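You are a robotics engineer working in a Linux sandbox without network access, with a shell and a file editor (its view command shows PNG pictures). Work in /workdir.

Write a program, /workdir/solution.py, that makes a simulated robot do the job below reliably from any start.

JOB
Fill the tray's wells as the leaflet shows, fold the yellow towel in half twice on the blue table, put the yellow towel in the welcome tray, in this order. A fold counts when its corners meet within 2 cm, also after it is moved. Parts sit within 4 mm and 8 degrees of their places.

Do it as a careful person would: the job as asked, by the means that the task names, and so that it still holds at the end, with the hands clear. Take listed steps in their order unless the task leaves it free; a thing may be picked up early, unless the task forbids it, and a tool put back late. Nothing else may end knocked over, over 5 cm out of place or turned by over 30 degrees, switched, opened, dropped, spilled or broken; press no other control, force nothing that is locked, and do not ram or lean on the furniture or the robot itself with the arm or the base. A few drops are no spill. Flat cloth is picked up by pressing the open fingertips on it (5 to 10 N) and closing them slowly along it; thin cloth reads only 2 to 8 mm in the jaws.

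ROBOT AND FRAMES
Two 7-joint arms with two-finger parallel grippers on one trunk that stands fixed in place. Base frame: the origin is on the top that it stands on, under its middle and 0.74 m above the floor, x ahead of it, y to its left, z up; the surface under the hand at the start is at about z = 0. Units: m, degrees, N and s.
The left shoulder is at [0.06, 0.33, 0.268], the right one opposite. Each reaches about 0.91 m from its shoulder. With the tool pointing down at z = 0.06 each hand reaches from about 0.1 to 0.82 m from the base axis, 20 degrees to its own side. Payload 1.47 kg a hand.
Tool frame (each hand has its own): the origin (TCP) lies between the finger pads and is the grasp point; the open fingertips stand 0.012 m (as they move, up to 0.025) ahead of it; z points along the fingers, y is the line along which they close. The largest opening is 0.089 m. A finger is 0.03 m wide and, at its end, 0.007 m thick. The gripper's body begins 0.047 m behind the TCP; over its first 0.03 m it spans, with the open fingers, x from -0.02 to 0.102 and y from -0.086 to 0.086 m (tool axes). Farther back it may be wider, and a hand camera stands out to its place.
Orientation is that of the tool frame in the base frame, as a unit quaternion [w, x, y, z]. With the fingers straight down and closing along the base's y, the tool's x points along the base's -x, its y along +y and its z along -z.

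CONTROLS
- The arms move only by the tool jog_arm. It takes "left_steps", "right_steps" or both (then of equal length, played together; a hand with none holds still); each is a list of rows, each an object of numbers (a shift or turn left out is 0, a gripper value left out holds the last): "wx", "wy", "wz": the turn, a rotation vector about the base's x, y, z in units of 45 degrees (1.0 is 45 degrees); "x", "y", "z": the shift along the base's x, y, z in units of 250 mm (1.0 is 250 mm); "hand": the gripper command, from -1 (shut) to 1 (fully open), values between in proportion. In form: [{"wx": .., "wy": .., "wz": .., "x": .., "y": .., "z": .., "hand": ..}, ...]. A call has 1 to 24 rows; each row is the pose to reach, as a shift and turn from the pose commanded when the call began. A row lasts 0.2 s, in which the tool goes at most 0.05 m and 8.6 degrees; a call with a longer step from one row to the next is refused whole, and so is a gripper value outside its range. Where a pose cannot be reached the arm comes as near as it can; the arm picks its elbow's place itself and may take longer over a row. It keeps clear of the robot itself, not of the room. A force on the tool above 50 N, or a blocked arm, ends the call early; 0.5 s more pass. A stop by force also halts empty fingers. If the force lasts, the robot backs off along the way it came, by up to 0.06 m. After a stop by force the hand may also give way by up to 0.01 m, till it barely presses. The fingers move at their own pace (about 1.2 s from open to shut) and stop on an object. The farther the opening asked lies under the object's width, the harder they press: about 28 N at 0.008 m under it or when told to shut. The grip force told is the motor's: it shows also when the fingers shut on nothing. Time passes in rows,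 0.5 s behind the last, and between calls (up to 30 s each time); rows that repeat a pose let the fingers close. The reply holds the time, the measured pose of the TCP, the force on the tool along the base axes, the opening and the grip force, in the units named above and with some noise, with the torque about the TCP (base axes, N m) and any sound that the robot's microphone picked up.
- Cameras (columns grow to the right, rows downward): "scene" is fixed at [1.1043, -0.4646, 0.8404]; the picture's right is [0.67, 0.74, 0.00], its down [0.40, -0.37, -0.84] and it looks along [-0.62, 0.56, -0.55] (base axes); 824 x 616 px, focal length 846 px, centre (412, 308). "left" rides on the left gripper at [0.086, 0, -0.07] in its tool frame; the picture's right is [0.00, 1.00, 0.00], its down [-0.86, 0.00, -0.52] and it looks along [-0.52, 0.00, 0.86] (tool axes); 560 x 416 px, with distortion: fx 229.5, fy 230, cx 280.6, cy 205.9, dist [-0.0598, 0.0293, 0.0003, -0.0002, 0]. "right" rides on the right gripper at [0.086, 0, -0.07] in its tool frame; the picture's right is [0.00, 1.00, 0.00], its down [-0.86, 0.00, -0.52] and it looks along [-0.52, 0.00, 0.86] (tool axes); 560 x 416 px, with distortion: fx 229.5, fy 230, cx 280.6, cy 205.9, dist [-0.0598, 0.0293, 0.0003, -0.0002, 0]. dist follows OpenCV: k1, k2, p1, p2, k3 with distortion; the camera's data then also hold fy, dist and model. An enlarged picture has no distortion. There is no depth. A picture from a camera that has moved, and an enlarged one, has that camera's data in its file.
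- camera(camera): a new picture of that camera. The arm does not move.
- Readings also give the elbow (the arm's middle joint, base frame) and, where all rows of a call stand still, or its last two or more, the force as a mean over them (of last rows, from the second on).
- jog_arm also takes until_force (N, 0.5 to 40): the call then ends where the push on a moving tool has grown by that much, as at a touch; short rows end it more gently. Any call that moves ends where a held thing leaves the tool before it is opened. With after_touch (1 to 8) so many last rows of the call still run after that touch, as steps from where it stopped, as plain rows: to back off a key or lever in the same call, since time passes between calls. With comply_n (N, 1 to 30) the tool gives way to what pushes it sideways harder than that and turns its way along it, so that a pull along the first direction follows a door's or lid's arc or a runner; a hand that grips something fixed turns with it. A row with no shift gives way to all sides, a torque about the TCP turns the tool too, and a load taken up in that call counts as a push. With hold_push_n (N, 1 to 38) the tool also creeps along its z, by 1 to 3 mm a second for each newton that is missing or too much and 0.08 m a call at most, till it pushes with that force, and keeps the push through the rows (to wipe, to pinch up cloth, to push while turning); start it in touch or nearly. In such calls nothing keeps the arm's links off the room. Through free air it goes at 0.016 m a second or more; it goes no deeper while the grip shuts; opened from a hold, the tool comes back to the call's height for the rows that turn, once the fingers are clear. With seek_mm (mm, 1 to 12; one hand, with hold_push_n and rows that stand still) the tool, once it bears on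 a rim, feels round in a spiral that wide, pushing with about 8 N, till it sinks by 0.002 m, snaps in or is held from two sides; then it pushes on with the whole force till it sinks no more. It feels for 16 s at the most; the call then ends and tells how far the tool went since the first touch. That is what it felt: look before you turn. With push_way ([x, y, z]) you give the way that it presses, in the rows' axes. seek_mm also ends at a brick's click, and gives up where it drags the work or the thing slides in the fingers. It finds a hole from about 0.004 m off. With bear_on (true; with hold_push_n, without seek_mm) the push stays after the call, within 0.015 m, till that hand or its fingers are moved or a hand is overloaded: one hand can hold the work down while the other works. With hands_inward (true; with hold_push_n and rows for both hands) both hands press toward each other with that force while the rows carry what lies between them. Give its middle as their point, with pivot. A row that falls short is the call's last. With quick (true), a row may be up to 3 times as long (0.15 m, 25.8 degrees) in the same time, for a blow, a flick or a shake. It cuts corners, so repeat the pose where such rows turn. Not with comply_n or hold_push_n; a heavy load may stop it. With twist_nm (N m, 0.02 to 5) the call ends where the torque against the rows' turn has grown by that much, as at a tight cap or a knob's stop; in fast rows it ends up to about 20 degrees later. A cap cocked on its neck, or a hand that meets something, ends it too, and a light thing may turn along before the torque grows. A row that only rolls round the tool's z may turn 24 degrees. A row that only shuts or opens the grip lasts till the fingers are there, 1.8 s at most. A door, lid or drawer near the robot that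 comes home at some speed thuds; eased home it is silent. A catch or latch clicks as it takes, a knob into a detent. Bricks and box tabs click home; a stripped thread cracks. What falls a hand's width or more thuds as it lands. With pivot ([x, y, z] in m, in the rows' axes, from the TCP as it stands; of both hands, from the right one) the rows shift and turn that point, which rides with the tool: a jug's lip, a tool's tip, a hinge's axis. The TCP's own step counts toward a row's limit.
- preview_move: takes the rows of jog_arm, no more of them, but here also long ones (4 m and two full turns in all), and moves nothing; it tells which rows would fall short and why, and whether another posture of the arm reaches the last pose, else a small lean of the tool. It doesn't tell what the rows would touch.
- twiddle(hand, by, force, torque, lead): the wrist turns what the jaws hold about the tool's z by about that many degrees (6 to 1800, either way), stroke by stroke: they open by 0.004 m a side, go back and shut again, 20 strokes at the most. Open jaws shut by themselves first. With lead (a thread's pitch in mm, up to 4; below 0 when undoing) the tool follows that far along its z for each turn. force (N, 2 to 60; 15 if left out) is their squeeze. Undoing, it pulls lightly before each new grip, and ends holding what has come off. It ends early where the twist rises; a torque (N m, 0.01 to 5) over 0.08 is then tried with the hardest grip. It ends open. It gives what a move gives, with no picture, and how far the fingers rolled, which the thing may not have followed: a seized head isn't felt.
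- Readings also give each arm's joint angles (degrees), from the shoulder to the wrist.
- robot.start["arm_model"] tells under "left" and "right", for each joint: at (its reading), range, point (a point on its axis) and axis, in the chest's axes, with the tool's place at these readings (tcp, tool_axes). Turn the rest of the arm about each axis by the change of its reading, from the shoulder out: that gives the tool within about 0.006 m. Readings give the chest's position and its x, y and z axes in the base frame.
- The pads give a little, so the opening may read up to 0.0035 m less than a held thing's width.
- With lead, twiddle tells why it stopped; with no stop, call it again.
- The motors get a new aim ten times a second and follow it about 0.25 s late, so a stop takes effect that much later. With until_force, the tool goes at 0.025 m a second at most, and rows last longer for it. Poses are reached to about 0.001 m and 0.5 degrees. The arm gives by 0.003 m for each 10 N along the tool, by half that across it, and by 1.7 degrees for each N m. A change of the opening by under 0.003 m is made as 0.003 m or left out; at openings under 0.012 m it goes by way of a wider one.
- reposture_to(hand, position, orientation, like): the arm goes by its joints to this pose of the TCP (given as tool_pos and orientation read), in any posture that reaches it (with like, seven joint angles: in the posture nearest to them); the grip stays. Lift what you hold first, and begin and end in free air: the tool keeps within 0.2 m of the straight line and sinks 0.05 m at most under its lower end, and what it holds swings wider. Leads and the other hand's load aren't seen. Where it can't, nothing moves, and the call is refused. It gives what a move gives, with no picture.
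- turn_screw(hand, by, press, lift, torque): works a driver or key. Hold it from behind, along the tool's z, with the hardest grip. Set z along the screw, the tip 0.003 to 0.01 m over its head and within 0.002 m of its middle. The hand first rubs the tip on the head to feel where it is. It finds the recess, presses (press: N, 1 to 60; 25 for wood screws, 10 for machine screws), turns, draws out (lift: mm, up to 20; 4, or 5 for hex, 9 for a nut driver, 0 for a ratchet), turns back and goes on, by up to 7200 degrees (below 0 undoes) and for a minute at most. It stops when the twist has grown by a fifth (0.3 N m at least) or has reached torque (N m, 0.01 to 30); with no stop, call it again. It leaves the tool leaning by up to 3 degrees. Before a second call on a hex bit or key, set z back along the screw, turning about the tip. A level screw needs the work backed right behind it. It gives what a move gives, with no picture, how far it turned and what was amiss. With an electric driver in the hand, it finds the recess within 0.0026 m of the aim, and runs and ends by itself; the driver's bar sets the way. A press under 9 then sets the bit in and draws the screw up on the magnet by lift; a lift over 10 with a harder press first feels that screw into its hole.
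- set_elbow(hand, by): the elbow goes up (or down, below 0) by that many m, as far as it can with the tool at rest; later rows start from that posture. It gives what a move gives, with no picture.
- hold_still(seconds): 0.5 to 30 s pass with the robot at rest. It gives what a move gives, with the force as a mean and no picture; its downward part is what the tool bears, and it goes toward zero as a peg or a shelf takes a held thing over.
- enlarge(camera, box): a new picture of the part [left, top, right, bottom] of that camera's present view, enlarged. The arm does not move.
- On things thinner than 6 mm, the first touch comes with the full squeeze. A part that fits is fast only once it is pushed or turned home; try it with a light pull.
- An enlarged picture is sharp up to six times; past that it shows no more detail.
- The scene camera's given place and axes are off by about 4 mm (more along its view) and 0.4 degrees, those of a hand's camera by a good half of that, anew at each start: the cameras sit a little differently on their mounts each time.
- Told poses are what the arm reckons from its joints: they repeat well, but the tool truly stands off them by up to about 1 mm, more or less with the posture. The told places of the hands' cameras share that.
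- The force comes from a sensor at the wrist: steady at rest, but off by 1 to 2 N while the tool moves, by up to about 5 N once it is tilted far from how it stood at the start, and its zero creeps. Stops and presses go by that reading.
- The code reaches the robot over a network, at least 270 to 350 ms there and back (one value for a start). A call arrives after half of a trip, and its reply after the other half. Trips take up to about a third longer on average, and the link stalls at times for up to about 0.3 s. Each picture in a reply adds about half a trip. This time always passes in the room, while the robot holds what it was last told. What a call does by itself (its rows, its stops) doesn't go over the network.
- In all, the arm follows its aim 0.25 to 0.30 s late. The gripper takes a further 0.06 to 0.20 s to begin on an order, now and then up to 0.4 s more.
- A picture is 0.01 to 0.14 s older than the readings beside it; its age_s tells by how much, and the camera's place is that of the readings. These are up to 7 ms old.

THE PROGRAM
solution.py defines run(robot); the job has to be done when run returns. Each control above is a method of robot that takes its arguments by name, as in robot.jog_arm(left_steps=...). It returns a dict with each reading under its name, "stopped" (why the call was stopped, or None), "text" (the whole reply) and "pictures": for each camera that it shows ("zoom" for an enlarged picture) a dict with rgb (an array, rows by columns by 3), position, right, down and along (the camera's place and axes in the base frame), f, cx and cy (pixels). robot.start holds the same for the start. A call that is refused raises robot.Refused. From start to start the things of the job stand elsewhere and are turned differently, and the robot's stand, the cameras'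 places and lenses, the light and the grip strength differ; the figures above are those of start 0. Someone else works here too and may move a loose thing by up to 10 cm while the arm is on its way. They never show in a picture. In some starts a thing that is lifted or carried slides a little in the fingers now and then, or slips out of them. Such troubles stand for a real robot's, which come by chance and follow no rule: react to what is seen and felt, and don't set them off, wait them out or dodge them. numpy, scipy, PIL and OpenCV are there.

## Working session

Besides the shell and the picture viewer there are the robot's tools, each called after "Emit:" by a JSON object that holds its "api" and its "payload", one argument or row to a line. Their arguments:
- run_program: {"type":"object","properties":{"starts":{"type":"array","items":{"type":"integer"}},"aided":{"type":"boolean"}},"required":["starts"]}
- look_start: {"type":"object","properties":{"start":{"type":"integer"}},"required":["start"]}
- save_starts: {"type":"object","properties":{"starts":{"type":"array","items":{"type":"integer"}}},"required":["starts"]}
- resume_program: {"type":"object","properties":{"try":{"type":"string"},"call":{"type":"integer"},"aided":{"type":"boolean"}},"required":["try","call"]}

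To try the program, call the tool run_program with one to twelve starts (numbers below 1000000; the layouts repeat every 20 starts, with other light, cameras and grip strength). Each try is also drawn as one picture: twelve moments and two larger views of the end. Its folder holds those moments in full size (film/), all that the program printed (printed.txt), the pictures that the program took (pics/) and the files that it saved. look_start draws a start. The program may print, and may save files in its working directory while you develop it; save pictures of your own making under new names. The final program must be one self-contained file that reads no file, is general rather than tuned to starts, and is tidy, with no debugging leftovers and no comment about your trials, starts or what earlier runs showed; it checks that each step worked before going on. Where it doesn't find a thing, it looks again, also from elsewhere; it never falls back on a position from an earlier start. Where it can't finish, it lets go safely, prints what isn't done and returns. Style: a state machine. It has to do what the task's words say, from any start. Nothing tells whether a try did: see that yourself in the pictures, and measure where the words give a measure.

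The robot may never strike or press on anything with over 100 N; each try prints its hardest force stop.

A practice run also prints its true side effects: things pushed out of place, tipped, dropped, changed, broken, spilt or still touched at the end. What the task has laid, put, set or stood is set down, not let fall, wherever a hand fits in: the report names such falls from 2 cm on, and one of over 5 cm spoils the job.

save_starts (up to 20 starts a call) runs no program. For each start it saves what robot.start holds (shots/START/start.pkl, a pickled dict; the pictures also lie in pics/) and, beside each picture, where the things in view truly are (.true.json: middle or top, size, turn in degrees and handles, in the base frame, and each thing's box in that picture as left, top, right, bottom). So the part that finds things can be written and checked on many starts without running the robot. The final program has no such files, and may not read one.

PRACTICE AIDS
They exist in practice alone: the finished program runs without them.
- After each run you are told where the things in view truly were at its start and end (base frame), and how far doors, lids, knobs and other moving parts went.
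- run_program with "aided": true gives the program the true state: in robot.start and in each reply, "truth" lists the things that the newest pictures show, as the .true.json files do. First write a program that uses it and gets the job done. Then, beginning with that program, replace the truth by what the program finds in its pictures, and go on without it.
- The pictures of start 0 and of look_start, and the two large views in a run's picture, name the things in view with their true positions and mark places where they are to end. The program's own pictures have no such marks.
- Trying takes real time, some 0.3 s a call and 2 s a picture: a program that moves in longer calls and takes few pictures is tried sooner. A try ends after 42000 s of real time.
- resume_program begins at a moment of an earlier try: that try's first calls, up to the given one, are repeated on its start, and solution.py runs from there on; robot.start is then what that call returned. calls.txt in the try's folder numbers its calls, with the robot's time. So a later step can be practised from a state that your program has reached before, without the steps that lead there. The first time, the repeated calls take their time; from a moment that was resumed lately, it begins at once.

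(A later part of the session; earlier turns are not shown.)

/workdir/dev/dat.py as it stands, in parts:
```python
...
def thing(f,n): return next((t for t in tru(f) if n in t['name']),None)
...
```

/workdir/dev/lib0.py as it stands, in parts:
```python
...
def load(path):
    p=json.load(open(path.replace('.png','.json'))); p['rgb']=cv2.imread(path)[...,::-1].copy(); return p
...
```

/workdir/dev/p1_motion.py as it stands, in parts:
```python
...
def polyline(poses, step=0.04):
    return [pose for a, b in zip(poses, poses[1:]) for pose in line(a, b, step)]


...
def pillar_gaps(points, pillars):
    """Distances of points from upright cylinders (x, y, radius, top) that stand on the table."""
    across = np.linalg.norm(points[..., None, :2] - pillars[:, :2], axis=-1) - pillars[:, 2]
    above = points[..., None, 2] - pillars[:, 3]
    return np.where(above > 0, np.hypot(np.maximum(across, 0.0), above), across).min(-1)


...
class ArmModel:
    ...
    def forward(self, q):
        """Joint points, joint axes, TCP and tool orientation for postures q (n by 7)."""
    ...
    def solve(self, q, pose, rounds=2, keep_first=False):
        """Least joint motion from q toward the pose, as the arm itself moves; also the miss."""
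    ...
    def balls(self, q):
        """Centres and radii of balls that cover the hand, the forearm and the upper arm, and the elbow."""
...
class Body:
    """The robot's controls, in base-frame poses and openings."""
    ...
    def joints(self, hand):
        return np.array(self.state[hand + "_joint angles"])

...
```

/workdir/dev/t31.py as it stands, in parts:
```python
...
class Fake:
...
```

Emit:
{"api": "run_program", "payload": {
  "starts": [0,1,2,3,4,5],
  "aided": true
}}

```text
start 0: the program ran to its end; ended at 167 s after 258 calls; force stops 0; side effects: none; picture: runs/038_start0/film.png
truly, at the start (base frame, m): oak welcome tray middle [0.231, 0.631, 0.017], turned -168.0 degrees; blue tooth tumbler middle [0.416, -0.024, 0.043], turned -115.0 degrees; little shampoo bottle middle [0.173, -0.052, 0.039], turned -3.0 degrees; little gel bottle middle [0.103, 0.21, 0.043], turned -34.0 degrees; little lotion bottle middle [0.395, 0.061, 0.046], turned -12.0 degrees; wrapped rose soap middle [0.079, -0.085, 0.031], turned 41.0 degrees; yellow towel middle [0.315, 0.212, 0.023], its own corners [[0.236, 0.146, 0.009], [0.335, 0.295, 0.003], [0.315, 0.238, 0.07], [0.381, 0.068, 0.003]], 25% lying open; blue table top [0.17, 0.3, 0.0], turned 90.0 degrees; welcome tray top [0.194, 0.623, 0.006], turned -168.0 degrees
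truly, at the end (base frame, m): oak welcome tray middle [0.231, 0.631, 0.017], turned -168.0 degrees; blue tooth tumbler middle [0.416, -0.024, 0.043], turned -115.0 degrees; little shampoo bottle middle [0.173, -0.052, 0.039], turned -3.0 degrees; little gel bottle middle [0.103, 0.21, 0.043], turned -34.0 degrees; little lotion bottle middle [0.395, 0.061, 0.046], turned -12.0 degrees; wrapped rose soap middle [0.079, -0.085, 0.031], turned 41.0 degrees; yellow towel middle [0.315, 0.212, 0.023], its own corners [[0.236, 0.146, 0.009], [0.335, 0.295, 0.003], [0.315, 0.238, 0.07], [0.381, 0.068, 0.003]], 25% lying open; blue table top [0.17, 0.3, 0.0], turned 90.0 degrees; welcome tray top [0.194, 0.623, 0.006], turned -168.0 degrees
232

start 1: the program ran to its end; ended at 163 s after 257 calls; force stops 0; side effects: none; picture: runs/038_start1/film.png
truly, at the start (base frame, m): oak welcome tray middle [0.244, 0.678, 0.017], turned 78.0 degrees; blue tooth tumbler middle [0.172, 0.04, 0.043], turned -26.0 degrees; little shampoo bottle middle [0.265, 0.028, 0.039], turned 55.0 degrees; little gel bottle middle [0.367, -0.09, 0.043], turned -115.0 degrees; little lotion bottle middle [0.479, 0.158, 0.046], turned -24.0 degrees; wrapped rose soap middle [0.322, 0.038, 0.031], turned 79.0 degrees; yellow towel middle [0.284, 0.238, 0.022], its own corners [[0.196, 0.189, 0.009], [0.313, 0.321, 0.003], [0.296, 0.258, 0.064], [0.343, 0.087, 0.003]], 25% lying open; blue table top [0.17, 0.3, 0.0], turned 90.0 degrees; welcome tray top [0.251, 0.715, 0.006], turned 78.0 degrees
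truly, at the end (base frame, m): oak welcome tray middle [0.244, 0.678, 0.017], turned 78.0 degrees; blue tooth tumbler middle [0.172, 0.04, 0.043], turned -26.0 degrees; little shampoo bottle middle [0.265, 0.028, 0.039], turned 55.0 degrees; little gel bottle middle [0.367, -0.09, 0.043], turned -115.0 degrees; little lotion bottle middle [0.479, 0.158, 0.046], turned -24.0 degrees; wrapped rose soap middle [0.322, 0.038, 0.031], turned 79.0 degrees; yellow towel middle [0.284, 0.238, 0.022], its own corners [[0.196, 0.189, 0.009], [0.313, 0.321, 0.003], [0.296, 0.258, 0.064], [0.343, 0.087, 0.003]], 25% lying open; blue table top [0.17, 0.3, 0.0], turned 90.0 degrees; welcome tray top [0.251, 0.715, 0.006], turned 78.0 degrees
231

start 2: the program ran to its end; ended at 151 s after 261 calls; force stops 0; side effects: none; picture: runs/038_start2/film.png
truly, at the start (base frame, m): oak welcome tray middle [0.279, 0.588, 0.017], turned 89.0 degrees; blue tooth tumbler middle [0.282, -0.175, 0.043], turned 56.0 degrees; little shampoo bottle middle [0.462, -0.267, 0.039], turned 36.0 degrees; little gel bottle middle [0.44, 0.154, 0.043], turned 27.0 degrees; little lotion bottle middle [0.186, -0.314, 0.046], turned 37.0 degrees; wrapped rose soap middle [0.377, -0.16, 0.031], turned 74.0 degrees; yellow towel middle [0.32, 0.12, 0.022], its own corners [[0.247, 0.049, 0.009], [0.325, 0.209, 0.003], [0.337, 0.138, 0.063], [0.415, -0.011, 0.003]], 26% lying open; blue table top [0.17, 0.2, 0.0], turned 90.0 degrees; welcome tray top [0.279, 0.626, 0.006], turned 89.0 degrees
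truly, at the end (base frame, m): oak welcome tray middle [0.279, 0.588, 0.017], turned 89.0 degrees; blue tooth tumbler middle [0.282, -0.175, 0.043], turned 56.0 degrees; little shampoo bottle middle [0.462, -0.267, 0.039], turned 36.0 degrees; little gel bottle middle [0.44, 0.154, 0.043], turned 27.0 degrees; little lotion bottle middle [0.186, -0.314, 0.046], turned 37.0 degrees; wrapped rose soap middle [0.377, -0.16, 0.031], turned 74.0 degrees; yellow towel middle [0.32, 0.12, 0.022], its own corners [[0.247, 0.049, 0.009], [0.325, 0.209, 0.003], [0.337, 0.138, 0.063], [0.415, -0.011, 0.003]], 26% lying open; blue table top [0.17, 0.2, 0.0], turned 90.0 degrees; welcome tray top [0.279, 0.626, 0.006], turned 89.0 degrees
234

start 3: the program ran to its end; ended at 160 s after 299 calls; force stops 0; side effects: none; picture: runs/038_start3/film.png
truly, at the start (base frame, m): oak welcome tray middle [0.278, 0.709, 0.017], turned 125.0 degrees; blue tooth tumbler middle [0.201, 0.076, 0.043], turned -2.0 degrees; little shampoo bottle middle [0.461, 0.031, 0.039], turned 49.0 degrees; little gel bottle middle [0.186, -0.256, 0.043], turned 174.0 degrees; little lotion bottle middle [0.175, -0.148, 0.046], turned -123.0 degrees; wrapped rose soap middle [0.432, -0.107, 0.031], turned 125.0 degrees; yellow towel middle [0.329, 0.279, 0.022], its own corners [[0.257, 0.205, 0.01], [0.336, 0.366, 0.003], [0.34, 0.299, 0.065], [0.427, 0.148, 0.003]], 25% lying open; welcome tray top [0.256, 0.74, 0.006], turned 125.0 degrees
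truly, at the end (base frame, m): oak welcome tray middle [0.278, 0.709, 0.017], turned 125.0 degrees; blue tooth tumbler middle [0.201, 0.076, 0.043], turned -2.0 degrees; little shampoo bottle middle [0.461, 0.031, 0.039], turned 49.0 degrees; little gel bottle middle [0.186, -0.256, 0.043], turned 174.0 degrees; little lotion bottle middle [0.175, -0.148, 0.046], turned -123.0 degrees; wrapped rose soap middle [0.432, -0.107, 0.031], turned 125.0 degrees; yellow towel middle [0.329, 0.279, 0.022], its own corners [[0.257, 0.205, 0.01], [0.336, 0.366, 0.003], [0.34, 0.299, 0.065], [0.427, 0.148, 0.003]], 25% lying open; blue table top [0.17, 0.3, 0.0], turned 90.0 degrees; welcome tray top [0.256, 0.74, 0.006], turned 125.0 degrees
267

start 4: the program ran to its end; ended at 162 s after 260 calls; force stops 0; side effects: none; picture: runs/038_start4/film.png
truly, at the start (base frame, m): oak welcome tray middle [0.273, 0.624, 0.017], turned -23.0 degrees; blue tooth tumbler middle [0.354, -0.119, 0.043], turned 166.0 degrees; little shampoo bottle middle [0.469, 0.168, 0.039], turned 167.0 degrees; little gel bottle middle [0.334, -0.006, 0.043], turned -125.0 degrees; little lotion bottle middle [0.443, -0.151, 0.046], turned 38.0 degrees; wrapped rose soap middle [0.193, 0.015, 0.031], turned -22.0 degrees; yellow towel middle [0.277, 0.201, 0.022], its own corners [[0.193, 0.143, 0.009], [0.295, 0.287, 0.003], [0.298, 0.216, 0.062], [0.348, 0.055, 0.003]], 25% lying open; blue table top [0.17, 0.3, 0.0], turned 90.0 degrees; welcome tray top [0.308, 0.608, 0.006], turned -23.0 degrees
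truly, at the end (base frame, m): oak welcome tray middle [0.273, 0.624, 0.017], turned -23.0 degrees; blue tooth tumbler middle [0.354, -0.119, 0.043], turned 166.0 degrees; little shampoo bottle middle [0.469, 0.168, 0.039], turned 167.0 degrees; little gel bottle middle [0.334, -0.006, 0.043], turned -125.0 degrees; little lotion bottle middle [0.443, -0.151, 0.046], turned 38.0 degrees; wrapped rose soap middle [0.193, 0.015, 0.031], turned -22.0 degrees; yellow towel middle [0.277, 0.201, 0.022], its own corners [[0.193, 0.143, 0.009], [0.295, 0.287, 0.003], [0.298, 0.216, 0.062], [0.348, 0.055, 0.003]], 25% lying open; blue table top [0.17, 0.3, 0.0], turned 90.0 degrees; welcome tray top [0.308, 0.608, 0.006], turned -23.0 degrees
231

start 5: the program ran to its end; ended at 150 s after 271 calls; force stops 0; side effects: none; picture: runs/038_start5/film.png
truly, at the start (base frame, m): oak welcome tray middle [0.248, 0.593, 0.017], turned -104.0 degrees; blue tooth tumbler middle [0.211, -0.018, 0.043], turned -99.0 degrees; little shampoo bottle middle [0.409, 0.096, 0.039], turned -29.0 degrees; little gel bottle middle [0.424, 0.011, 0.043], turned -124.0 degrees; little lotion bottle middle [0.479, 0.168, 0.046], turned 62.0 degrees; wrapped rose soap middle [0.411, -0.125, 0.031], turned -126.0 degrees; yellow towel middle [0.298, 0.215, 0.022], its own corners [[0.217, 0.152, 0.008], [0.317, 0.3, 0.003], [0.284, 0.246, 0.063], [0.374, 0.067, 0.003]], 25% lying open; blue table top [0.17, 0.3, 0.0], turned 90.0 degrees; welcome tray top [0.239, 0.556, 0.006], turned -104.0 degrees
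truly, at the end (base frame, m): oak welcome tray middle [0.248, 0.593, 0.017], turned -104.0 degrees; blue tooth tumbler middle [0.211, -0.018, 0.043], turned -99.0 degrees; little shampoo bottle middle [0.409, 0.096, 0.039], turned -29.0 degrees; little gel bottle middle [0.424, 0.011, 0.043], turned -124.0 degrees; little lotion bottle middle [0.479, 0.168, 0.046], turned 62.0 degrees; wrapped rose soap middle [0.411, -0.125, 0.031], turned -126.0 degrees; yellow towel middle [0.298, 0.215, 0.022], its own corners [[0.217, 0.152, 0.008], [0.317, 0.3, 0.003], [0.284, 0.246, 0.063], [0.374, 0.067, 0.003]], 25% lying open; blue table top [0.17, 0.3, 0.0], turned 90.0 degrees; welcome tray top [0.239, 0.556, 0.006], turned -104.0 degrees
245
```

```bash
cd /workdir/dev; cat > t36.py <<'E'
from t31 import *
import re
from collections import Counter
b=Body(Fake(0)); S=[]; why=Counter()
for f in sorted(glob.glob('/workdir/runs/038_*/probe.pkl')):
    for d in pickle.load(open(f,'rb')):
        m=re.search(r'\(row (\d+): ([^;]*); short by ([\d.]+) m and ([\d.]+) deg',d['text'])
        arm=b.arms[d['hand']]; path=[Pose(*x) for x in d['path']]
        if not m: why['ok']+=1; k=25; reason='ok'; short=0
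        else: k=int(m[1]); reason=re.sub(r'\d','N',m[2])[:34]; short=float(m[3]); why[d['kind'],reason]+=1
        q=d['q'][None]; Q=[]
        for P in polyline([Pose(*d['here'])]+path[:7],0.03): q=arm.solve(q,P,3)[0]
        Q=[q[0]]
        for P in path[7:]: q,miss=arm.solve(q,P,3); Q.append(q[0])
        S.append(dict(d,k=k,reason=reason,short=short,Q=np.array(Q)))
print(why); pickle.dump(S,open('probes.pkl','wb'))
for d in S[:400:40]: print(d['kind'],d['text'][:330])
E
python3 t36.py
```

```text
Counter({(np.str_('own'), "the arm would meet the robot's bod"): 503, (np.str_('other'), 'the arm would meet the other arm'): 315, (np.str_('post'), "the arm would meet the robot's bod"): 208, 'ok': 172, (np.str_('own'), 'joint N, N at its end (N is at the'): 134, (np.str_('other'), "the arm would meet the robot's bod"): 47, (np.str_('own'), 'joint N at its end (N is at the sh'): 42, (np.str_('post'), 'the arm would meet the other arm'): 10, (np.str_('post'), 'joint N at its end (N is at the sh'): 4, (np.str_('other'), 'the arm is stretched'): 2, (np.str_('other'), 'joint N at its end (N is at the sh'): 2, (np.str_('post'), 'joint N, N at its end (N is at the'): 1})
post left hand would fall short: row 23, 24 (row 23: the arm would meet the robot's body; short by 0.011 m and 0.0 degrees; no clear posture reaches the last pose from here)
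post left hand would fall short: row 23, 24 (row 23: the arm would meet the robot's body; short by 0.015 m and 0.0 degrees; no clear posture reaches the last pose from here)
own left hand would fall short: row 19, 20, 21, 22, 23, 24 (row 19: the arm would meet the robot's body; short by 0.005 m and 0.0 degrees; no clear posture reaches the last pose from here)
own left hand would fall short: row 20, 21, 22, 23, 24 (row 20: the arm would meet the robot's body; short by 0.005 m and 0.0 degrees; no clear posture reaches the last pose from here)
post left hand would fall short: row 23, 24 (row 23: the arm would meet the robot's body; short by 0.012 m and 0.0 degrees; no clear posture reaches the last pose from here; it does with the tool turned by [-7.0, 13.0, 0.0] degrees about the base axes)
own left hand would fall short: row 21, 22, 23, 24 (row 21: the arm would meet the robot's body; short by 0.011 m and 0.0 degrees; no clear posture reaches the last pose from here)
own right hand would fall short: row 19, 20, 21, 22, 23, 24 (row 19: joint 2, 4 at its end (1 is at the shoulder); short by 0.015 m and 0.0 degrees; no clear posture reaches the last pose from here)
own right hand would fall short: row 19, 20, 21, 22, 23, 24 (row 19: the arm would meet the robot's body; short by 0.009 m and 0.0 degrees; no clear posture reaches the last pose from here)
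post right hand would fall short: row 22, 23, 24 (row 22: the arm would meet the robot's body; short by 0.004 m and 0.0 degrees; no clear posture reaches the last pose from here)
other right hand would fall short: row 22, 23, 24 (row 22: the arm would meet the robot's body; short by 0.013 m and 0.0 degrees; no clear posture reaches the last pose from here)
```

```bash
cd /workdir/dev; cat > t37.py <<'E'
from t31 import *
b=Body(Fake(0)); S=pickle.load(open('probes.pkl','rb')); B=[]
for d in S:
    if 'meet' not in d['reason'] or d['k']<9: continue
    u=1-min(d['short']/0.0159,1.0); q=d['Q'][d['k']-8]*(1-u)+u*d['Q'][d['k']-7]
    B.append(dict(d,qb=q))
def gaps(d,q):
    arm=b.arms[d['hand']]; c,r,pts=arm.balls(q[None]); c=c[0]; n=len(HAND_BALLS)+6
    oc,orr,_=b.arms[OTHER[d['hand']]].balls(d['qo'][None])
    G={}
    G['own']=pillar_gaps(c[:n],np.array([[*SHOULDER[d['hand']],0.052,0.32]]))-r[:n]
    G['oth']=pillar_gaps(c[:n],np.array([[*SHOULDER[OTHER[d['hand']]],0.052,0.32]]))-r[:n]
    G['foot']=pillar_gaps(c[:n],np.array([[0.02, 0.0, 0.043, 0.1]]))-r[:n]
    G['post']=np.hypot(c[:n,0]-0.018+0.16*c[:n,2],c[:n,1])-0.017-r[:n]
    G['oarm']=(np.linalg.norm(c[:,None]-oc[0],axis=2)-r[:,None]-orr).min(1)
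    G['self']=(np.linalg.norm(c[:len(HAND_BALLS)+2,None]-c[n+3:],axis=2)-r[:len(HAND_BALLS)+2,None]-r[n+3:]).min(1)
    return G
if __name__=='__main__':
    from collections import defaultdict
    T=defaultdict(list)
    for d in B:
        G=gaps(d,d['qb']); k=min(G,key=lambda k:G[k].min())
        T[str(d['kind']),d['reason'][19:26],k,int(G[k].argmin())].append(G[k].min())
    for k in sorted(T):
        if len(T[k])>2: print(k,len(T[k]),(np.percentile(T[k],[0,10,50,90,100])*1000).round())
E
python3 t37.py
```

```text
('other', 'the oth', 'oarm', 1) 15 [-3.  3. 16. 23. 25.]
('other', 'the oth', 'oarm', 2) 81 [-13.   5.  10.  24.  38.]
('other', 'the oth', 'oarm', 3) 46 [-16.  -1.   6.  20.  27.]
('other', 'the oth', 'oarm', 4) 40 [-10.  -2.  14.  21.  22.]
('other', 'the oth', 'oarm', 5) 54 [-8.  1. 12. 20. 31.]
('other', 'the oth', 'oarm', 6) 23 [-5.  3. 14. 29. 31.]
('other', 'the oth', 'oarm', 7) 12 [-1.  9. 15. 27. 28.]
('other', 'the oth', 'oarm', 8) 9 [-19. -11.   3.  23.  36.]
('other', 'the oth', 'post', 11) 5 [-38. -29.  -4.   1.   2.]
('other', 'the oth', 'post', 13) 13 [-67. -25. -11.  15.  27.]
('other', 'the rob', 'oarm', 4) 3 [16. 17. 17. 18. 18.]
('other', 'the rob', 'oarm', 5) 17 [10. 12. 22. 52. 61.]
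('other', 'the rob', 'oarm', 8) 6 [-0.  0. 11. 39. 44.]
('other', 'the rob', 'oth', 4) 7 [ 4.  7. 16. 22. 25.]
('own', 'the rob', 'own', 4) 13 [10. 13. 20. 35. 41.]
('own', 'the rob', 'own', 6) 7 [18. 21. 32. 63. 67.]
('own', 'the rob', 'own', 7) 7 [21. 22. 34. 51. 62.]
('own', 'the rob', 'own', 9) 26 [-34. -29. -11.  -1.   8.]
('own', 'the rob', 'post', 13) 3 [-22. -22. -22. -21. -21.]
('own', 'the rob', 'self', 0) 3 [10. 12. 20. 34. 38.]
('own', 'the rob', 'self', 4) 38 [-46. -27.  -9.   8.  34.]
('own', 'the rob', 'self', 5) 47 [-34. -24.  -1.  26.  48.]
('own', 'the rob', 'self', 6) 40 [-38. -29.  -7.  14.  32.]
('own', 'the rob', 'self', 7) 42 [-25. -20.   4.  15.  33.]
('own', 'the rob', 'self', 9) 273 [-88. -52. -12.  16.  71.]
('post', 'the oth', 'oarm', 3) 7 [ 4.  4.  5. 30. 30.]
('post', 'the rob', 'foot', 4) 9 [-28. -26. -18. -11. -10.]
('post', 'the rob', 'foot', 6) 39 [-20. -13.  -2.  17.  36.]
('post', 'the rob', 'foot', 7) 51 [-20. -14.  -2.   6.  33.]
('post', 'the rob', 'post', 3) 14 [-41. -37. -27. -20. -20.]
('post', 'the rob', 'post', 4) 10 [-13. -11.  -3.   1.  12.]
('post', 'the rob', 'post', 5) 4 [-6. -6. -6. -4. -4.]
('post', 'the rob', 'post', 6) 27 [-3. -2.  4. 16. 33.]
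('post', 'the rob', 'post', 7) 24 [-12.  -2.   3.  13.  28.]
('post', 'the rob', 'post', 8) 7 [-52. -44. -34. -15. -13.]
('post', 'the rob', 'self', 9) 13 [-92. -73. -19.  10.  24.]
```

```bash
cd /workdir/dev; cat > t38.py <<'E'
from t37 import *
import matplotlib
E
python3 -c "import matplotlib" 2>&1 | tail -1; cat > t38.py <<'E'
from t37 import *
rows=[]
for d in B:
    if d['kind']!='own': continue
    arm=b.arms[d['hand']]; q=d['qb']; pts,ax,tcp,R=arm.forward(q[None]); pts=pts[0]; c=SHOULDER[d['hand']]
    G=gaps(d,q); cur=min(G['own'].min(),G['foot'].min(),G['post'].min())
    rows.append([np.linalg.norm(tcp[0,:2]-c),tcp[0,2],np.linalg.norm(pts[5,:2]-c),pts[5,2],np.linalg.norm(pts[5]-pts[1]),np.linalg.norm(pts[6]-pts[1]),np.degrees(np.arccos(-R[0,2,2])),*q[1:6],cur,G['own'].argmin(),G['self'].min()])
X=np.array(rows); print((np.percentile(X[:,12],[0,10,25,50,75,90,97,100])*1000).round())
np.set_printoptions(precision=3,linewidth=200)
print('r z wr wz wdist w7dist lean q2..q6 cur ball self')
print(X[np.argsort(-X[:,12])][:60:2])
E
python3 t38.py
```

```text
ModuleNotFoundError: No module named 'matplotlib'
[-51. -20.  -3.  16.  25.  42.  61.  72.]
r z wr wz wdist w7dist lean q2..q6 cur ball self
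[[  0.109   0.06    0.226   0.288   0.227   0.235  44.999  -8.169   2.906 163.068   6.242  69.961   0.072   6.      0.071]
 [  0.102   0.06    0.239   0.279   0.239   0.23   45.    -48.082 -85.548 160.669 -39.25   87.678   0.069   0.      0.048]
 [  0.1     0.06    0.225   0.286   0.225   0.229  45.023  23.944 108.96  163.328 -23.132  75.049   0.067   0.      0.039]
 [  0.098   0.06    0.22    0.286   0.221   0.228  45.051 -19.474 -63.711 164.202 -13.32   71.664   0.066   0.      0.038]
 [  0.113   0.06    0.225   0.288   0.226   0.234  45.014 -12.503  48.687 163.188  18.259  71.68    0.064   7.      0.052]
 [  0.132   0.06    0.232   0.288   0.233   0.24   45.013 -18.616  68.146 161.792  30.664  75.181   0.063   6.      0.048]
 [  0.11    0.06    0.195   0.303   0.198   0.213  36.026 -27.79   49.472 168.554  25.193  71.087   0.062   9.      0.025]
 [  0.13    0.06    0.195   0.299   0.197   0.222  36.034 -25.362 -47.68  168.762  -5.382  63.189   0.061   9.      0.026]
 [  0.126   0.06    0.221   0.287   0.222   0.236  44.999  -9.187 -16.622 164.012  13.483  68.043   0.059   6.      0.067]
 [  0.106   0.14    0.232   0.347   0.246   0.205  45.017 -60.336 -68.11  159.399 -22.73   96.584   0.058   6.      0.018]
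 [  0.118   0.1     0.22    0.328   0.228   0.217  45.    -21.13   31.127 162.733  20.455  81.904   0.056   7.      0.047]
 [  0.095   0.18    0.218   0.406   0.258   0.197  45.01  -43.419  41.856 156.96   17.872 105.194   0.054   6.      0.01 ]
 [  0.086   0.14    0.21    0.364   0.231   0.192  45.    -37.826  42.873 162.287  11.596  92.856   0.053   0.      0.017]
 [  0.101   0.14    0.179   0.384   0.213   0.185  36.    -38.449   6.114 165.637   8.326  88.594   0.052   5.      0.033]
 [  0.084   0.1     0.219   0.314   0.223   0.198  45.01  -54.835 -72.815 163.695 -29.842  92.632   0.051   0.      0.015]
 [  0.13    0.1     0.225   0.295   0.227   0.215  45.006 -68.467 -81.543 163.03  -31.906  86.265   0.05    7.      0.038]
 [  0.131   0.06    0.183   0.301   0.186   0.215  36.007 -21.932 -21.699 170.871   9.381  62.205   0.049   9.      0.036]
 [  0.086   0.18    0.204   0.408   0.248   0.189  45.    -37.237 -22.066 158.963 -10.941 101.961   0.049   6.      0.02 ]
 [  0.095   0.1     0.197   0.328   0.206   0.186  36.021 -66.228 -68.206 167.052 -35.058  94.032   0.047   5.      0.011]
 [  0.102   0.14    0.179   0.384   0.214   0.182  36.    -42.89   25.722 165.609  18.484  92.058   0.046   7.      0.013]
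 [  0.134   0.06    0.181   0.298   0.183   0.214  36.    -27.146 -42.873 171.509  -0.141  60.828   0.045   4.      0.016]
 [  0.139   0.06    0.176   0.29    0.177   0.212  36.05  -37.15   60.646 172.572  12.453  60.171   0.044   7.     -0.001]
 [  0.141   0.06    0.202   0.287   0.203   0.225  44.991 -12.439  -3.545 167.74  -26.87   66.671   0.044   7.      0.052]
 [  0.142   0.06    0.199   0.286   0.2     0.224  44.991 -12.903  -3.254 168.21  -27.665  66.455   0.042   7.      0.05 ]
 [  0.137   0.06    0.176   0.288   0.177   0.21   36.036 -41.175 -65.285 172.717 -17.824  61.527   0.042   6.     -0.004]
 [  0.139   0.06    0.176   0.298   0.178   0.213  36.031 -26.425 -36.741 172.474   5.608  59.438   0.042   9.      0.016]
 [  0.122   0.06    0.214   0.288   0.215   0.229  44.996 -10.475   9.606 165.407  18.655  68.949   0.041   4.      0.043]
 [  0.139   0.06    0.178   0.28    0.179   0.208  36.025 -52.822  76.07  172.365  30.833  65.71    0.04    7.     -0.007]
 [  0.086   0.1     0.19    0.335   0.202   0.18   36.    -61.486 -63.087 167.896 -35.56   95.968   0.04    5.      0.001]
 [  0.132   0.06    0.165   0.298   0.167   0.193  24.013 -66.429 -71.909 174.485 -46.15   76.78    0.039   9.     -0.016]]/workdir/dev/t38.py:7: RuntimeWarning: invalid value encountered in arccos
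  rows.append([np.linalg.norm(tcp[0,:2]-c),tcp[0,2],np.linalg.norm(pts[5,:2]-c),pts[5,2],np.linalg.norm(pts[5]-pts[1]),np.linalg.norm(pts[6]-pts[1]),np.degrees(np.arccos(-R[0,2,2])),*q[1:6],cur,G['own'].argmin(),G['self'].min()])
```

```bash
cd /workdir/dev; cat > t38.py <<'E'
from t37 import *
def frames(hand,q):
    pts,ax,tcp,R=b.arms[hand].forward(q); s=SIDE[hand]
    def F(o,z,y): return np.concatenate([np.stack([np.cross(y,z),y,z],2),o[:,:,None]],2)
    up=np.tile(UP,(len(q),1))
    return np.stack([F(pts[:,1],up,ax[:,1]),F(pts[:,1],-s*ax[:,2],ax[:,1]),F(pts[:,3],-s*ax[:,2],ax[:,3]),F(pts[:,5],s*ax[:,4],ax[:,3]),F(pts[:,5],s*ax[:,4],ax[:,5]),F(pts[:,5],R[:,:,2],ax[:,5]),np.concatenate([R,tcp[:,:,None]],2)],1)
if __name__=='__main__':
  for h in HANDS:
    q=b.joints(h)[None]; Fr=frames(h,q)[0]; pts,ax,tcp,R=b.arms[h].forward(q); print(h,pts[0].round(3),ax[0].round(2),b.arms[h].limits.T,sep='\n')
    for f in Fr: print(((np.vstack([pts[0,1:],tcp])-f[:,3])@f[:,:3]).round(3).tolist())
E
python3 t38.py
```

```text
left
[[ 0.06   0.33   0.268]
 [ 0.06   0.33   0.268]
 [-0.028  0.267  0.54 ]
 [ 0.014  0.292  0.56 ]
 [ 0.311  0.479  0.555]
 [ 0.311  0.479  0.555]
 [ 0.375  0.52   0.458]]
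[[ 0.    0.   -1.  ]
 [-0.58  0.81  0.  ]
 [ 0.3   0.22 -0.93]
 [-0.53  0.85  0.03]
 [-0.82 -0.52  0.23]
 [-0.54  0.84  0.  ]
 [-0.   -0.    1.  ]]
[[-175. -116. -175.   -3. -175.  -95. -175.]
 [ 175.  118.  175.  181.  175.  178.  175.]]
[[0.0, 0.0, 0.0], [-0.108, 0.0, 0.272], [-0.06, -0.004, 0.292], [0.291, -0.026, 0.287], [0.291, -0.026, 0.287], [0.367, -0.031, 0.19], [0.367, -0.031, 0.041]]
[[0.0, 0.0, 0.0], [0.0, 0.0, 0.293], [0.052, -0.004, 0.293], [0.376, -0.026, 0.159], [0.376, -0.026, 0.159], [0.411, -0.031, 0.041], [0.356, -0.031, -0.098]]
[[-0.053, 0.0, -0.293], [-0.053, 0.0, 0.0], [0.0, 0.0, 0.0], [0.325, 0.0, -0.134], [0.325, 0.0, -0.134], [0.36, -0.002, -0.252], [0.305, -0.006, -0.391]]
[[-0.347, -0.0, 0.217], [-0.108, -0.0, 0.385], [-0.078, -0.0, 0.342], [0.0, 0.0, 0.0], [0.0, 0.0, 0.0], [-0.076, -0.002, -0.097], [-0.222, -0.006, -0.132]]
[[-0.347, 0.009, 0.217], [-0.108, 0.003, 0.385], [-0.077, 0.002, 0.342], [0.0, 0.0, 0.0], [0.0, 0.0, 0.0], [-0.077, -0.0, -0.097], [-0.222, -0.0, -0.132]]
[[0.292, 0.009, 0.287], [0.4, 0.003, 0.015], [0.351, 0.002, -0.005], [0.0, 0.0, 0.0], [0.0, 0.0, 0.0], [-0.076, -0.0, 0.097], [-0.076, -0.0, 0.247]]
[[0.316, -0.189, 0.04], [0.403, -0.253, -0.232], [0.362, -0.227, -0.251], [0.064, -0.041, -0.247], [0.064, -0.041, -0.247], [0.0, 0.0, -0.15], [0.0, 0.0, 0.0]]
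right
[[ 0.06  -0.33   0.268]
 [ 0.06  -0.33   0.268]
 [ 0.081 -0.308  0.559]
 [ 0.115 -0.268  0.554]
 [ 0.338  0.002  0.529]
 [ 0.338  0.002  0.529]
 [ 0.386  0.061  0.432]]
[[ 0.    0.    1.  ]
 [-0.72  0.7   0.  ]
 [ 0.07  0.07  0.99]
 [-0.77  0.64  0.01]
 [ 0.61  0.74 -0.29]
 [-0.77  0.64  0.  ]
 [ 0.    0.   -1.  ]]
[[-175. -116. -175.   -3. -175.  -95. -175.]
 [ 175.  118.  175.  181.  175.  178.  175.]]
[[0.0, 0.0, 0.0], [0.031, 0.0, 0.291], [0.083, 0.004, 0.286], [0.432, 0.033, 0.261], [0.432, 0.033, 0.261], [0.508, 0.04, 0.164], [0.508, 0.039, 0.015]]
[[0.0, 0.0, 0.0], [-0.0, 0.0, 0.293], [0.052, 0.004, 0.293], [0.402, 0.033, 0.305], [0.402, 0.033, 0.305], [0.488, 0.04, 0.217], [0.503, 0.039, 0.068]]
[[-0.052, -0.0, -0.293], [-0.052, 0.0, 0.0], [0.0, 0.0, 0.0], [0.351, 0.0, 0.012], [0.351, 0.0, 0.012], [0.437, -0.001, -0.077], [0.452, -0.002, -0.225]]
[[-0.375, -0.0, 0.339], [-0.087, 0.0, 0.394], [-0.077, -0.0, 0.342], [0.0, 0.0, 0.0], [0.0, 0.0, 0.0], [-0.071, -0.001, -0.101], [-0.214, -0.002, -0.144]]
[[-0.375, 0.003, 0.339], [-0.087, 0.001, 0.394], [-0.077, 0.001, 0.342], [0.0, 0.0, 0.0], [0.0, 0.0, 0.0], [-0.071, 0.0, -0.101], [-0.214, -0.0, -0.144]]
[[0.433, 0.003, 0.261], [0.402, 0.001, -0.03], [0.35, 0.001, -0.025], [0.0, 0.0, 0.0], [0.0, 0.0, 0.0], [-0.076, 0.0, 0.097], [-0.076, -0.0, 0.247]]
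[[0.327, -0.39, 0.014], [0.306, -0.368, -0.277], [0.272, -0.328, -0.272], [0.049, -0.059, -0.247], [0.049, -0.059, -0.247], [0.0, 0.0, -0.15], [0.0, 0.0, 0.0]]
```

```bash
cd /workdir/dev; cat > t39.py <<'E'
from t38 import *
import sys
mirror=int(sys.argv[1])
init=[(0,0,-0.04,-0.02,0.06),(0,0,0.05,0,0.055),(1,0,0.0,0.1,0.05),(1,0,0,0.2,0.05),(2,-0.02,0.03,-0.02,0.06),(2,0.02,-0.04,0,0.055),
 (3,-0.04,0,0.28,0.05),(3,0,0,0.18,0.05),(4,0,0.04,0.09,0.04),(4,0,0.03,0,0.05),(5,0,-0.02,0,0.045),(5,-0.076,0,0.0,0.045),(5,-0.076,0,0.06,0.045),
 (6,0,0,-0.13,0.047),(6,0,0,-0.085,0.04),(6,0.078,0,-0.072,0.026),(6,-0.038,0,-0.11,0.028),(6,0,0.052,-0.062,0.024),(6,0,-0.052,-0.062,0.024),(6,0,0.035,-0.01,0.022),(6,0,-0.035,-0.01,0.022)]
FI=np.array([i[0] for i in init]); x0=np.r_[np.array([i[1:] for i in init]).ravel(),0.06,0.017,0.043,0.012]
D=[(d,d['qb'],1) for d in B]
for d in S:
    k=min(d['k'],25)
    if k>=11: D.append((d,d['Q'][k-10],0))
    if k>=16: D.append((d,d['Q'][k-15],0))
Fa=np.array([frames(d['hand'],q[None])[0] for d,q,_ in D])[:,FI]; Fo=np.array([frames(OTHER[d['hand']],d['qo'][None])[0] for d,q,_ in D])[:,FI]
sg=np.array([SIDE[d['hand']] for d,_,_ in D]); lab=np.array([l for *_,l in D]); mov=FI>=3; far=FI>=4
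def allg(x):
    P=x[:-4].reshape(-1,4); rb,rp,rf,mg=x[-4:]; r=P[:,3]
    def cen(F,s):
        L=np.tile(np.c_[P[:,:3],np.ones(len(P))],(len(s),1,1))
        if mirror: L[:,FI<6,1]*=s[:,None]
        return np.einsum('nkij,nkj->nki',F,L)
    c,o=cen(Fa,sg),cen(Fo,-sg); m=c[:,mov]; rm=r[mov]
    def cyl(y,x_,rad,top):
        a=np.hypot(m[...,0]-x_,m[...,1]-y)-rad; u=m[...,2]-top
        return np.where(u>0,np.hypot(np.maximum(a,0),u),a)-rm
    g=[cyl(0.33,0.06,rb,0.24),cyl(-0.33,0.06,rb,0.24),cyl(0,0.02,rf,0.1),np.hypot(m[...,0]-0.018+0.16*m[...,2],m[...,1])-rp-rm,
       (np.linalg.norm(c[:,FI>=2,None]-o[:,None],axis=3)-r[FI>=2,None]-r).min(2)-mg,(np.linalg.norm(c[:,far,None]-c[:,None,FI<=1],axis=3)-r[far,None]-r[FI<=1]).min(2)]
    return g
def res(x):
    g=np.hstack(allg(x)).min(1)
    return np.r_[np.where(lab==1,g,np.minimum(g,0))/0.003,(x-x0)/0.012]
r=least_squares(res,x0,loss='soft_l1',max_nfev=25,diff_step=None,x_scale=0.01)
g=np.hstack(allg(r.x)).min(1); print('cost',r.cost,(np.percentile(g[lab==1],[1,5,25,50,75,95,99])*1000).round(),(np.percentile(g[lab==0],[0.5,2,5])*1000).round())
print(np.c_[FI,(r.x[:-4].reshape(-1,4)*1000).round()].astype(int).tolist(),r.x[-4:])
K=np.array([str(d['kind']) for d,_,_ in D])
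for k in('own','other','post'): print(k,(np.percentile(g[(lab==1)&(K==k)],[1,5,25,50,75,95,99])*1000).round())
pickle.dump(r.x,open(f'balls{mirror}.pkl','wb'))
E
(timeout 560 python3 t39.py 0 > o0.txt 2>&1 &  timeout 560 python3 t39.py 1 > o1.txt 2>&1; wait); cat o0.txt o1.txt
```

```text
cost 1015.5965233370216 [-17.  -8.  -3.   0.   3.  11.  18.] [-2. -1.  1.]
[[0, 5, -75, 10, 45], [0, -3, 73, 6, 47], [1, 61, -6, 167, 104], [1, 0, 0, 200, 50], [2, -20, 30, -20, 60], [2, 20, -40, 0, 55], [3, -67, 3, 290, 38], [3, -10, 4, 187, 28], [4, -47, 59, 103, 11], [4, 10, 2, 14, 10], [5, 27, -49, 50, -1], [5, -76, 0, -1, 27], [5, -73, 1, 72, 33], [6, -3, 2, -130, 28], [6, 1, 2, -73, 36], [6, 96, 0, -83, 0], [6, -29, -1, -103, 17], [6, -1, 69, -61, 1], [6, 1, -66, -65, 5], [6, 0, 39, -13, 15], [6, 0, -39, -13, 14]] [0.0846 0.022  0.0366 0.035 ]
own [-18.  -8.  -2.   0.   4.  12.  19.]
other [-17.  -9.  -3.  -0.   2.  10.  17.]
post [-13.  -7.  -2.  -0.   2.   9.  16.]
cost 1000.82170157428 [-13.  -8.  -3.   0.   3.  10.  16.] [-2.  3.  9.]
[[0, -1, -78, 18, 58], [0, 18, 8, 13, 74], [1, -6, -4, 125, 18], [1, 0, 0, 200, 50], [2, -20, 30, -20, 60], [2, 20, -40, 0, 55], [3, -56, 7, 280, 18], [3, -11, 4, 186, 26], [4, -50, 50, 146, 33], [4, -3, 10, -8, 4], [5, 25, -34, -8, -10], [5, -74, 0, -5, 20], [5, -72, 4, 62, 30], [6, 4, -1, -130, 28], [6, 6, 8, -72, 27], [6, 97, -1, -89, -3], [6, -38, 0, -99, 4], [6, 0, 67, -61, 0], [6, 1, -66, -62, 2], [6, -1, 38, -12, 13], [6, 0, -37, -13, 13]] [0.0872 0.0257 0.0396 0.026 ]
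own [-12.  -9.  -3.   0.   3.  11.  14.]
other [-16.  -9.  -4.  -0.   3.  10.  17.]
post [-14.  -6.  -2.  -0.   2.   9.  17.]
```

```bash
cd /workdir/dev; cat > t40.py <<'E'
from t38 import *
D=[(d,d['qb'],1) for d in B]
for d in S:
    k=min(d['k'],25)
    if k>=11: D.append((d,d['Q'][k-10],0))
sg=np.array([SIDE[d['hand']] for d,_,_ in D]); lab=np.array([l for *_,l in D]); K=np.array([str(d['kind']) for d,_,_ in D])
def fw(hs,qs):
    o=[b.arms[h].forward(q[None]) for h,q in zip(hs,qs)]; return [np.concatenate(x) for x in zip(*o)]
A=fw([d['hand'] for d,_,_ in D],[q for _,q,_ in D]); O=fw([OTHER[d['hand']] for d,_,_ in D],[d['qo'] for d,_,_ in D])
mirror=int(sys.argv[1])
def balls(F,s,x):
    points,axes,tcp,R=F; sh,el,wr=points[:,None,1],points[:,None,3],points[:,None,5]
    HB=np.vstack([HAND_BALLS,[[0,0.038,-0.013,x['fing']],[0,-0.038,-0.013,x['fing']]]])
    c=[tcp[:,None]+HB[:,:3]@R.transpose(0,2,1),wr+s[:,None,None]*np.arange(0.0,0.31,0.06)[:,None]*axes[:,None,4],el+np.linspace(0,0.8,5)[:,None]*(sh-el),sh+np.array([[x['l0']],[x['l1']]])*axes[:,None,1]*(s[:,None,None] if mirror else 1)]
    return np.hstack(c),np.r_[HB[:,3],x['wr'],[x['fore']]*5,[0.07]*5,x['r0'],x['r1']]
X0=dict(fing=0.03,wr=0.05,fore=0.05,l0=-0.075,l1=0.04,r0=0.045,r1=0.05,base=0.065,post=0.01,foot=0.03,mg=0.01,top=0.3)
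def gap(v):
    x=dict(zip(X0,v)); c,r=balls(A,sg,x); o,_=balls(O,-sg,x); n=16; m=c[:,:n]
    feet=np.array([[0.02,0,x['foot'],0.1],[0.06,0.33,x['base'],x['top']],[0.06,-0.33,x['base'],x['top']]])
    return np.min([(pillar_gaps(m,feet)-r[:n]).min(1),(np.hypot(m[...,0]-0.018+0.16*m[...,2],m[...,1])-x['post']-r[:n]).min(1),
      (np.linalg.norm(c[:,:,None]-o[:,None],axis=3)-r[:,None]-r).min((1,2))-x['mg'],(np.linalg.norm(c[:,:13,None]-c[:,None,-2:],axis=3)-r[:13,None]-r[-2:]).min((1,2))],0)
v0=np.array(list(X0.values()))
r=least_squares(lambda v:np.r_[np.where(lab==1,gap(v),np.minimum(gap(v),0))/0.003,(v-v0)/0.01],v0,loss='soft_l1',x_scale=0.01,max_nfev=40)
g=gap(r.x); print(round(r.cost),dict(zip(X0,r.x.round(3).tolist())))
for k in('own','other','post'): print(k,(np.percentile(g[(lab==1)&(K==k)],[1,5,25,50,75,95,99])*1000).round())
E
(python3 t40.py 0 > o0.txt 2>&1 &  python3 t40.py 1 > o1.txt 2>&1; wait); cat o0.txt o1.txt
```

```text
1755 {'fing': 0.03, 'wr': 0.024, 'fore': 0.026, 'l0': -0.08, 'l1': 0.068, 'r0': 0.014, 'r1': 0.023, 'base': 0.071, 'post': 0.01, 'foot': 0.02, 'mg': 0.042, 'top': 0.324}
own [-18. -12.  -5.  -0.   6.  14.  42.]
other [-24. -12.  -5.  -0.   5.  12.  17.]
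post [-30. -18.  -9.   0.   4.   9.  30.]
1743 {'fing': 0.029, 'wr': 0.012, 'fore': 0.027, 'l0': -0.077, 'l1': 0.009, 'r0': 0.016, 'r1': 0.066, 'base': 0.072, 'post': 0.01, 'foot': 0.02, 'mg': 0.042, 'top': 0.321}
own [-19. -11.  -5.  -0.   6.  13.  42.]
other [-24. -12.  -5.  -0.   6.  12.  17.]
post [-30. -18.  -8.   0.   4.   9.  30.]
```

```bash
cd /workdir/dev; ./lg 037_start8 170 | grep -v preview | awk '/# TAKE/{c++} c>=3&&c<=7' | sed -E 's/ F=\[[^]]*\] e=[-0-9.]*//; s/t=[0-9/]* //' | head -75; python3 - <<'E'
from dat import *
last=None
for f in sorted(glob.glob('/workdir/runs/037_start8/pics/*.png')):
    t=thing(f,'gel')
    if t and (last is None or np.linalg.norm(np.array(t['centre'])-last)>0.005): print(os.path.basename(f),t['centre'],t['tilt'],t['yaw']); last=np.array(t['centre'])
E
```

```text
# TAKE 51
53 {left17}  |l [0.4718, 0.0756, 0.1403] o=0.0504
55 {left1}  |l [0.4719, 0.0757, 0.1248] o=0.0504
56 {left2, 'until_force': 6}  |l [0.4722, 0.0757, 0.0561] o=0.0504
57 {left1}  |l [0.4721, 0.0757, 0.0559] o=0.028
58 {left8}  |l [0.4718, 0.0755, 0.172] o=0.0212 STOP 8 left: the held thing left the tool; the commanded pose is now the measured one
# RECOVER 58
59 hold_still {'seconds': 0.5} 
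60 {left1}  |l [0.472, 0.0756, 0.1717] o=0.0504
61 {left1}  |l [0.4718, 0.0753, 0.1922] o=0.0504
# CHOOSE 61
# SEARCH 61
63 {left2}  |l [0.4721, 0.0756, 0.2802] o=0.0504
66 {left6}  |l [0.4853, 0.1217, 0.1996] o=0.0504
# CHOOSE 67
# TAKE 67
69 {left12}  |l [0.4432, 0.1175, 0.1431] o=0.0504
71 {left1}  |l [0.4436, 0.1172, 0.1287] o=0.0504
72 {left3, 'until_force': 6}  |l [0.4432, 0.117, 0.03] o=0.0504
73 {left1}  |l [0.443, 0.1171, 0.03] o=0.028
74 {left8}  |l [0.4427, 0.1168, 0.1451] o=0.028
# SET_DOWN 74
76 {left13}  |l [0.355, 0.0126, 0.1595] o=0.0212 heard: thud STOP 13 left: the held thing left the tool; the commanded pose is now th
# RECOVER 76
77 hold_still {'seconds': 0.5} 
78 {left1}  |l [0.3551, 0.0125, 0.1596] o=0.0504
79 {left1}  |l [0.355, 0.0124, 0.1799] o=0.0504
# CHOOSE 79
# SEARCH 79
81 {left6}  |l [0.3444, 0.0142, 0.2796] o=0.0504
84 {left5}  |l [0.3019, 0.0278, 0.1999] o=0.0504
# CHOOSE 85
# TAKE 85
87 {left14}  |l [0.4299, 0.581, 0.3198] o=0.0504
89 {right19}  |r [0.2588, 0.0394, 0.1433] o=0.05
91 {right1}  |r [0.2587, 0.0399, 0.1277] o=0.05
92 {right3, 'until_force': 6}  |r [0.26, 0.0393, 0.0304] o=0.05
93 {right1}  |r [0.26, 0.0393, 0.0304] o=0.0284
94 {right8}  |r [0.259, 0.0394, 0.1463] o=0.0284
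# SET_DOWN 94
96 {right15}  |r [0.3401, 0.0243, 0.1606] o=0.0284
98 {right5}  |r [0.3404, 0.0227, 0.0699] o=0.0284
99 {right1, 'until_force': 3}  |r [0.3405, 0.0224, 0.0451] o=0.0284 STOP 1 right: 
100 {right1}  |r [0.3406, 0.0223, 0.045] o=0.0504
101 {right4}  |r [0.3409, 0.0223, 0.1433] o=0.0504
# CHOOSE 101
# TAKE 101
102 {right6}  |r [0.4586, -0.1448, 0.2602] o=0.0504
103 reposture_to {'hand': 'right'}  |r [0.3708, -0.6409, 0.3201] o=0.0504
105 {right3}  |r [0.3303, -0.6199, 0.3194] o=0.0504
107 {left15}  |l [0.3295, 0.0093, 0.1403] o=0.0504
109 {left1}  |l [0.3312, 0.0096, 0.1247] o=0.0504
110 {left2, 'until_force': 6}  |l [0.332, 0.01, 0.0563] o=0.0504
111 {left1}  |l [0.3321, 0.01, 0.0563] o=0.028
112 {left8}  |l [0.3321, 0.0096, 0.1711] o=0.028
# SEAT 112
113 {left5}  |l [0.4593, 0.1442, 0.2596] o=0.0212 heard: thud STOP 5 left: the held thing left the tool; the commanded pose is now t
# RECOVER 113
114 hold_still {'seconds': 0.5}  heard: thud, thud, thud
115 {left1}  |l [0.4592, 0.1441, 0.2595] o=0.0504
116 {left1}  |l [0.4595, 0.1444, 0.2799] o=0.0504
# CHOOSE 116
# SEARCH 116
118 {left3}  |l [0.4588, 0.1434, 0.279] o=0.0504
121 {left4}  |l [0.4297, 0.1003, 0.3202] o=0.0504
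124 {left5}  |l [0.2797, 0.0807, 0.3201] o=0.0504
127 {left8}  |l [0.4306, 0.3583, 0.3198] o=0.0504
130 {left16}  |l [0.1305, 0.6509, 0.2006] o=0.0504
# CHOOSE 131
# TAKE 131
133 {left4}  |l [0.1424, 0.615, 0.1403] o=0.0504
# CHOOSE 134
# CHOOSE 134
# SEARCH 134
135 {left6}  |l [0.3716, 0.6406, 0.2596] o=0.0504
014_left.png [0.471, 0.075, 0.043] 0 -102.0
080_left.png [0.444, 0.113, 0.014] 90 -142.0
102_left.png [0.262, 0.038, 0.014] 90 -107.0
121_right.png [0.33, 0.012, 0.158] 0 -21.0
134_left.png [0.33, 0.01, 0.043] 0 -21.0
146_left.png [0.684, 0.187, -0.726] 90 17.0
```

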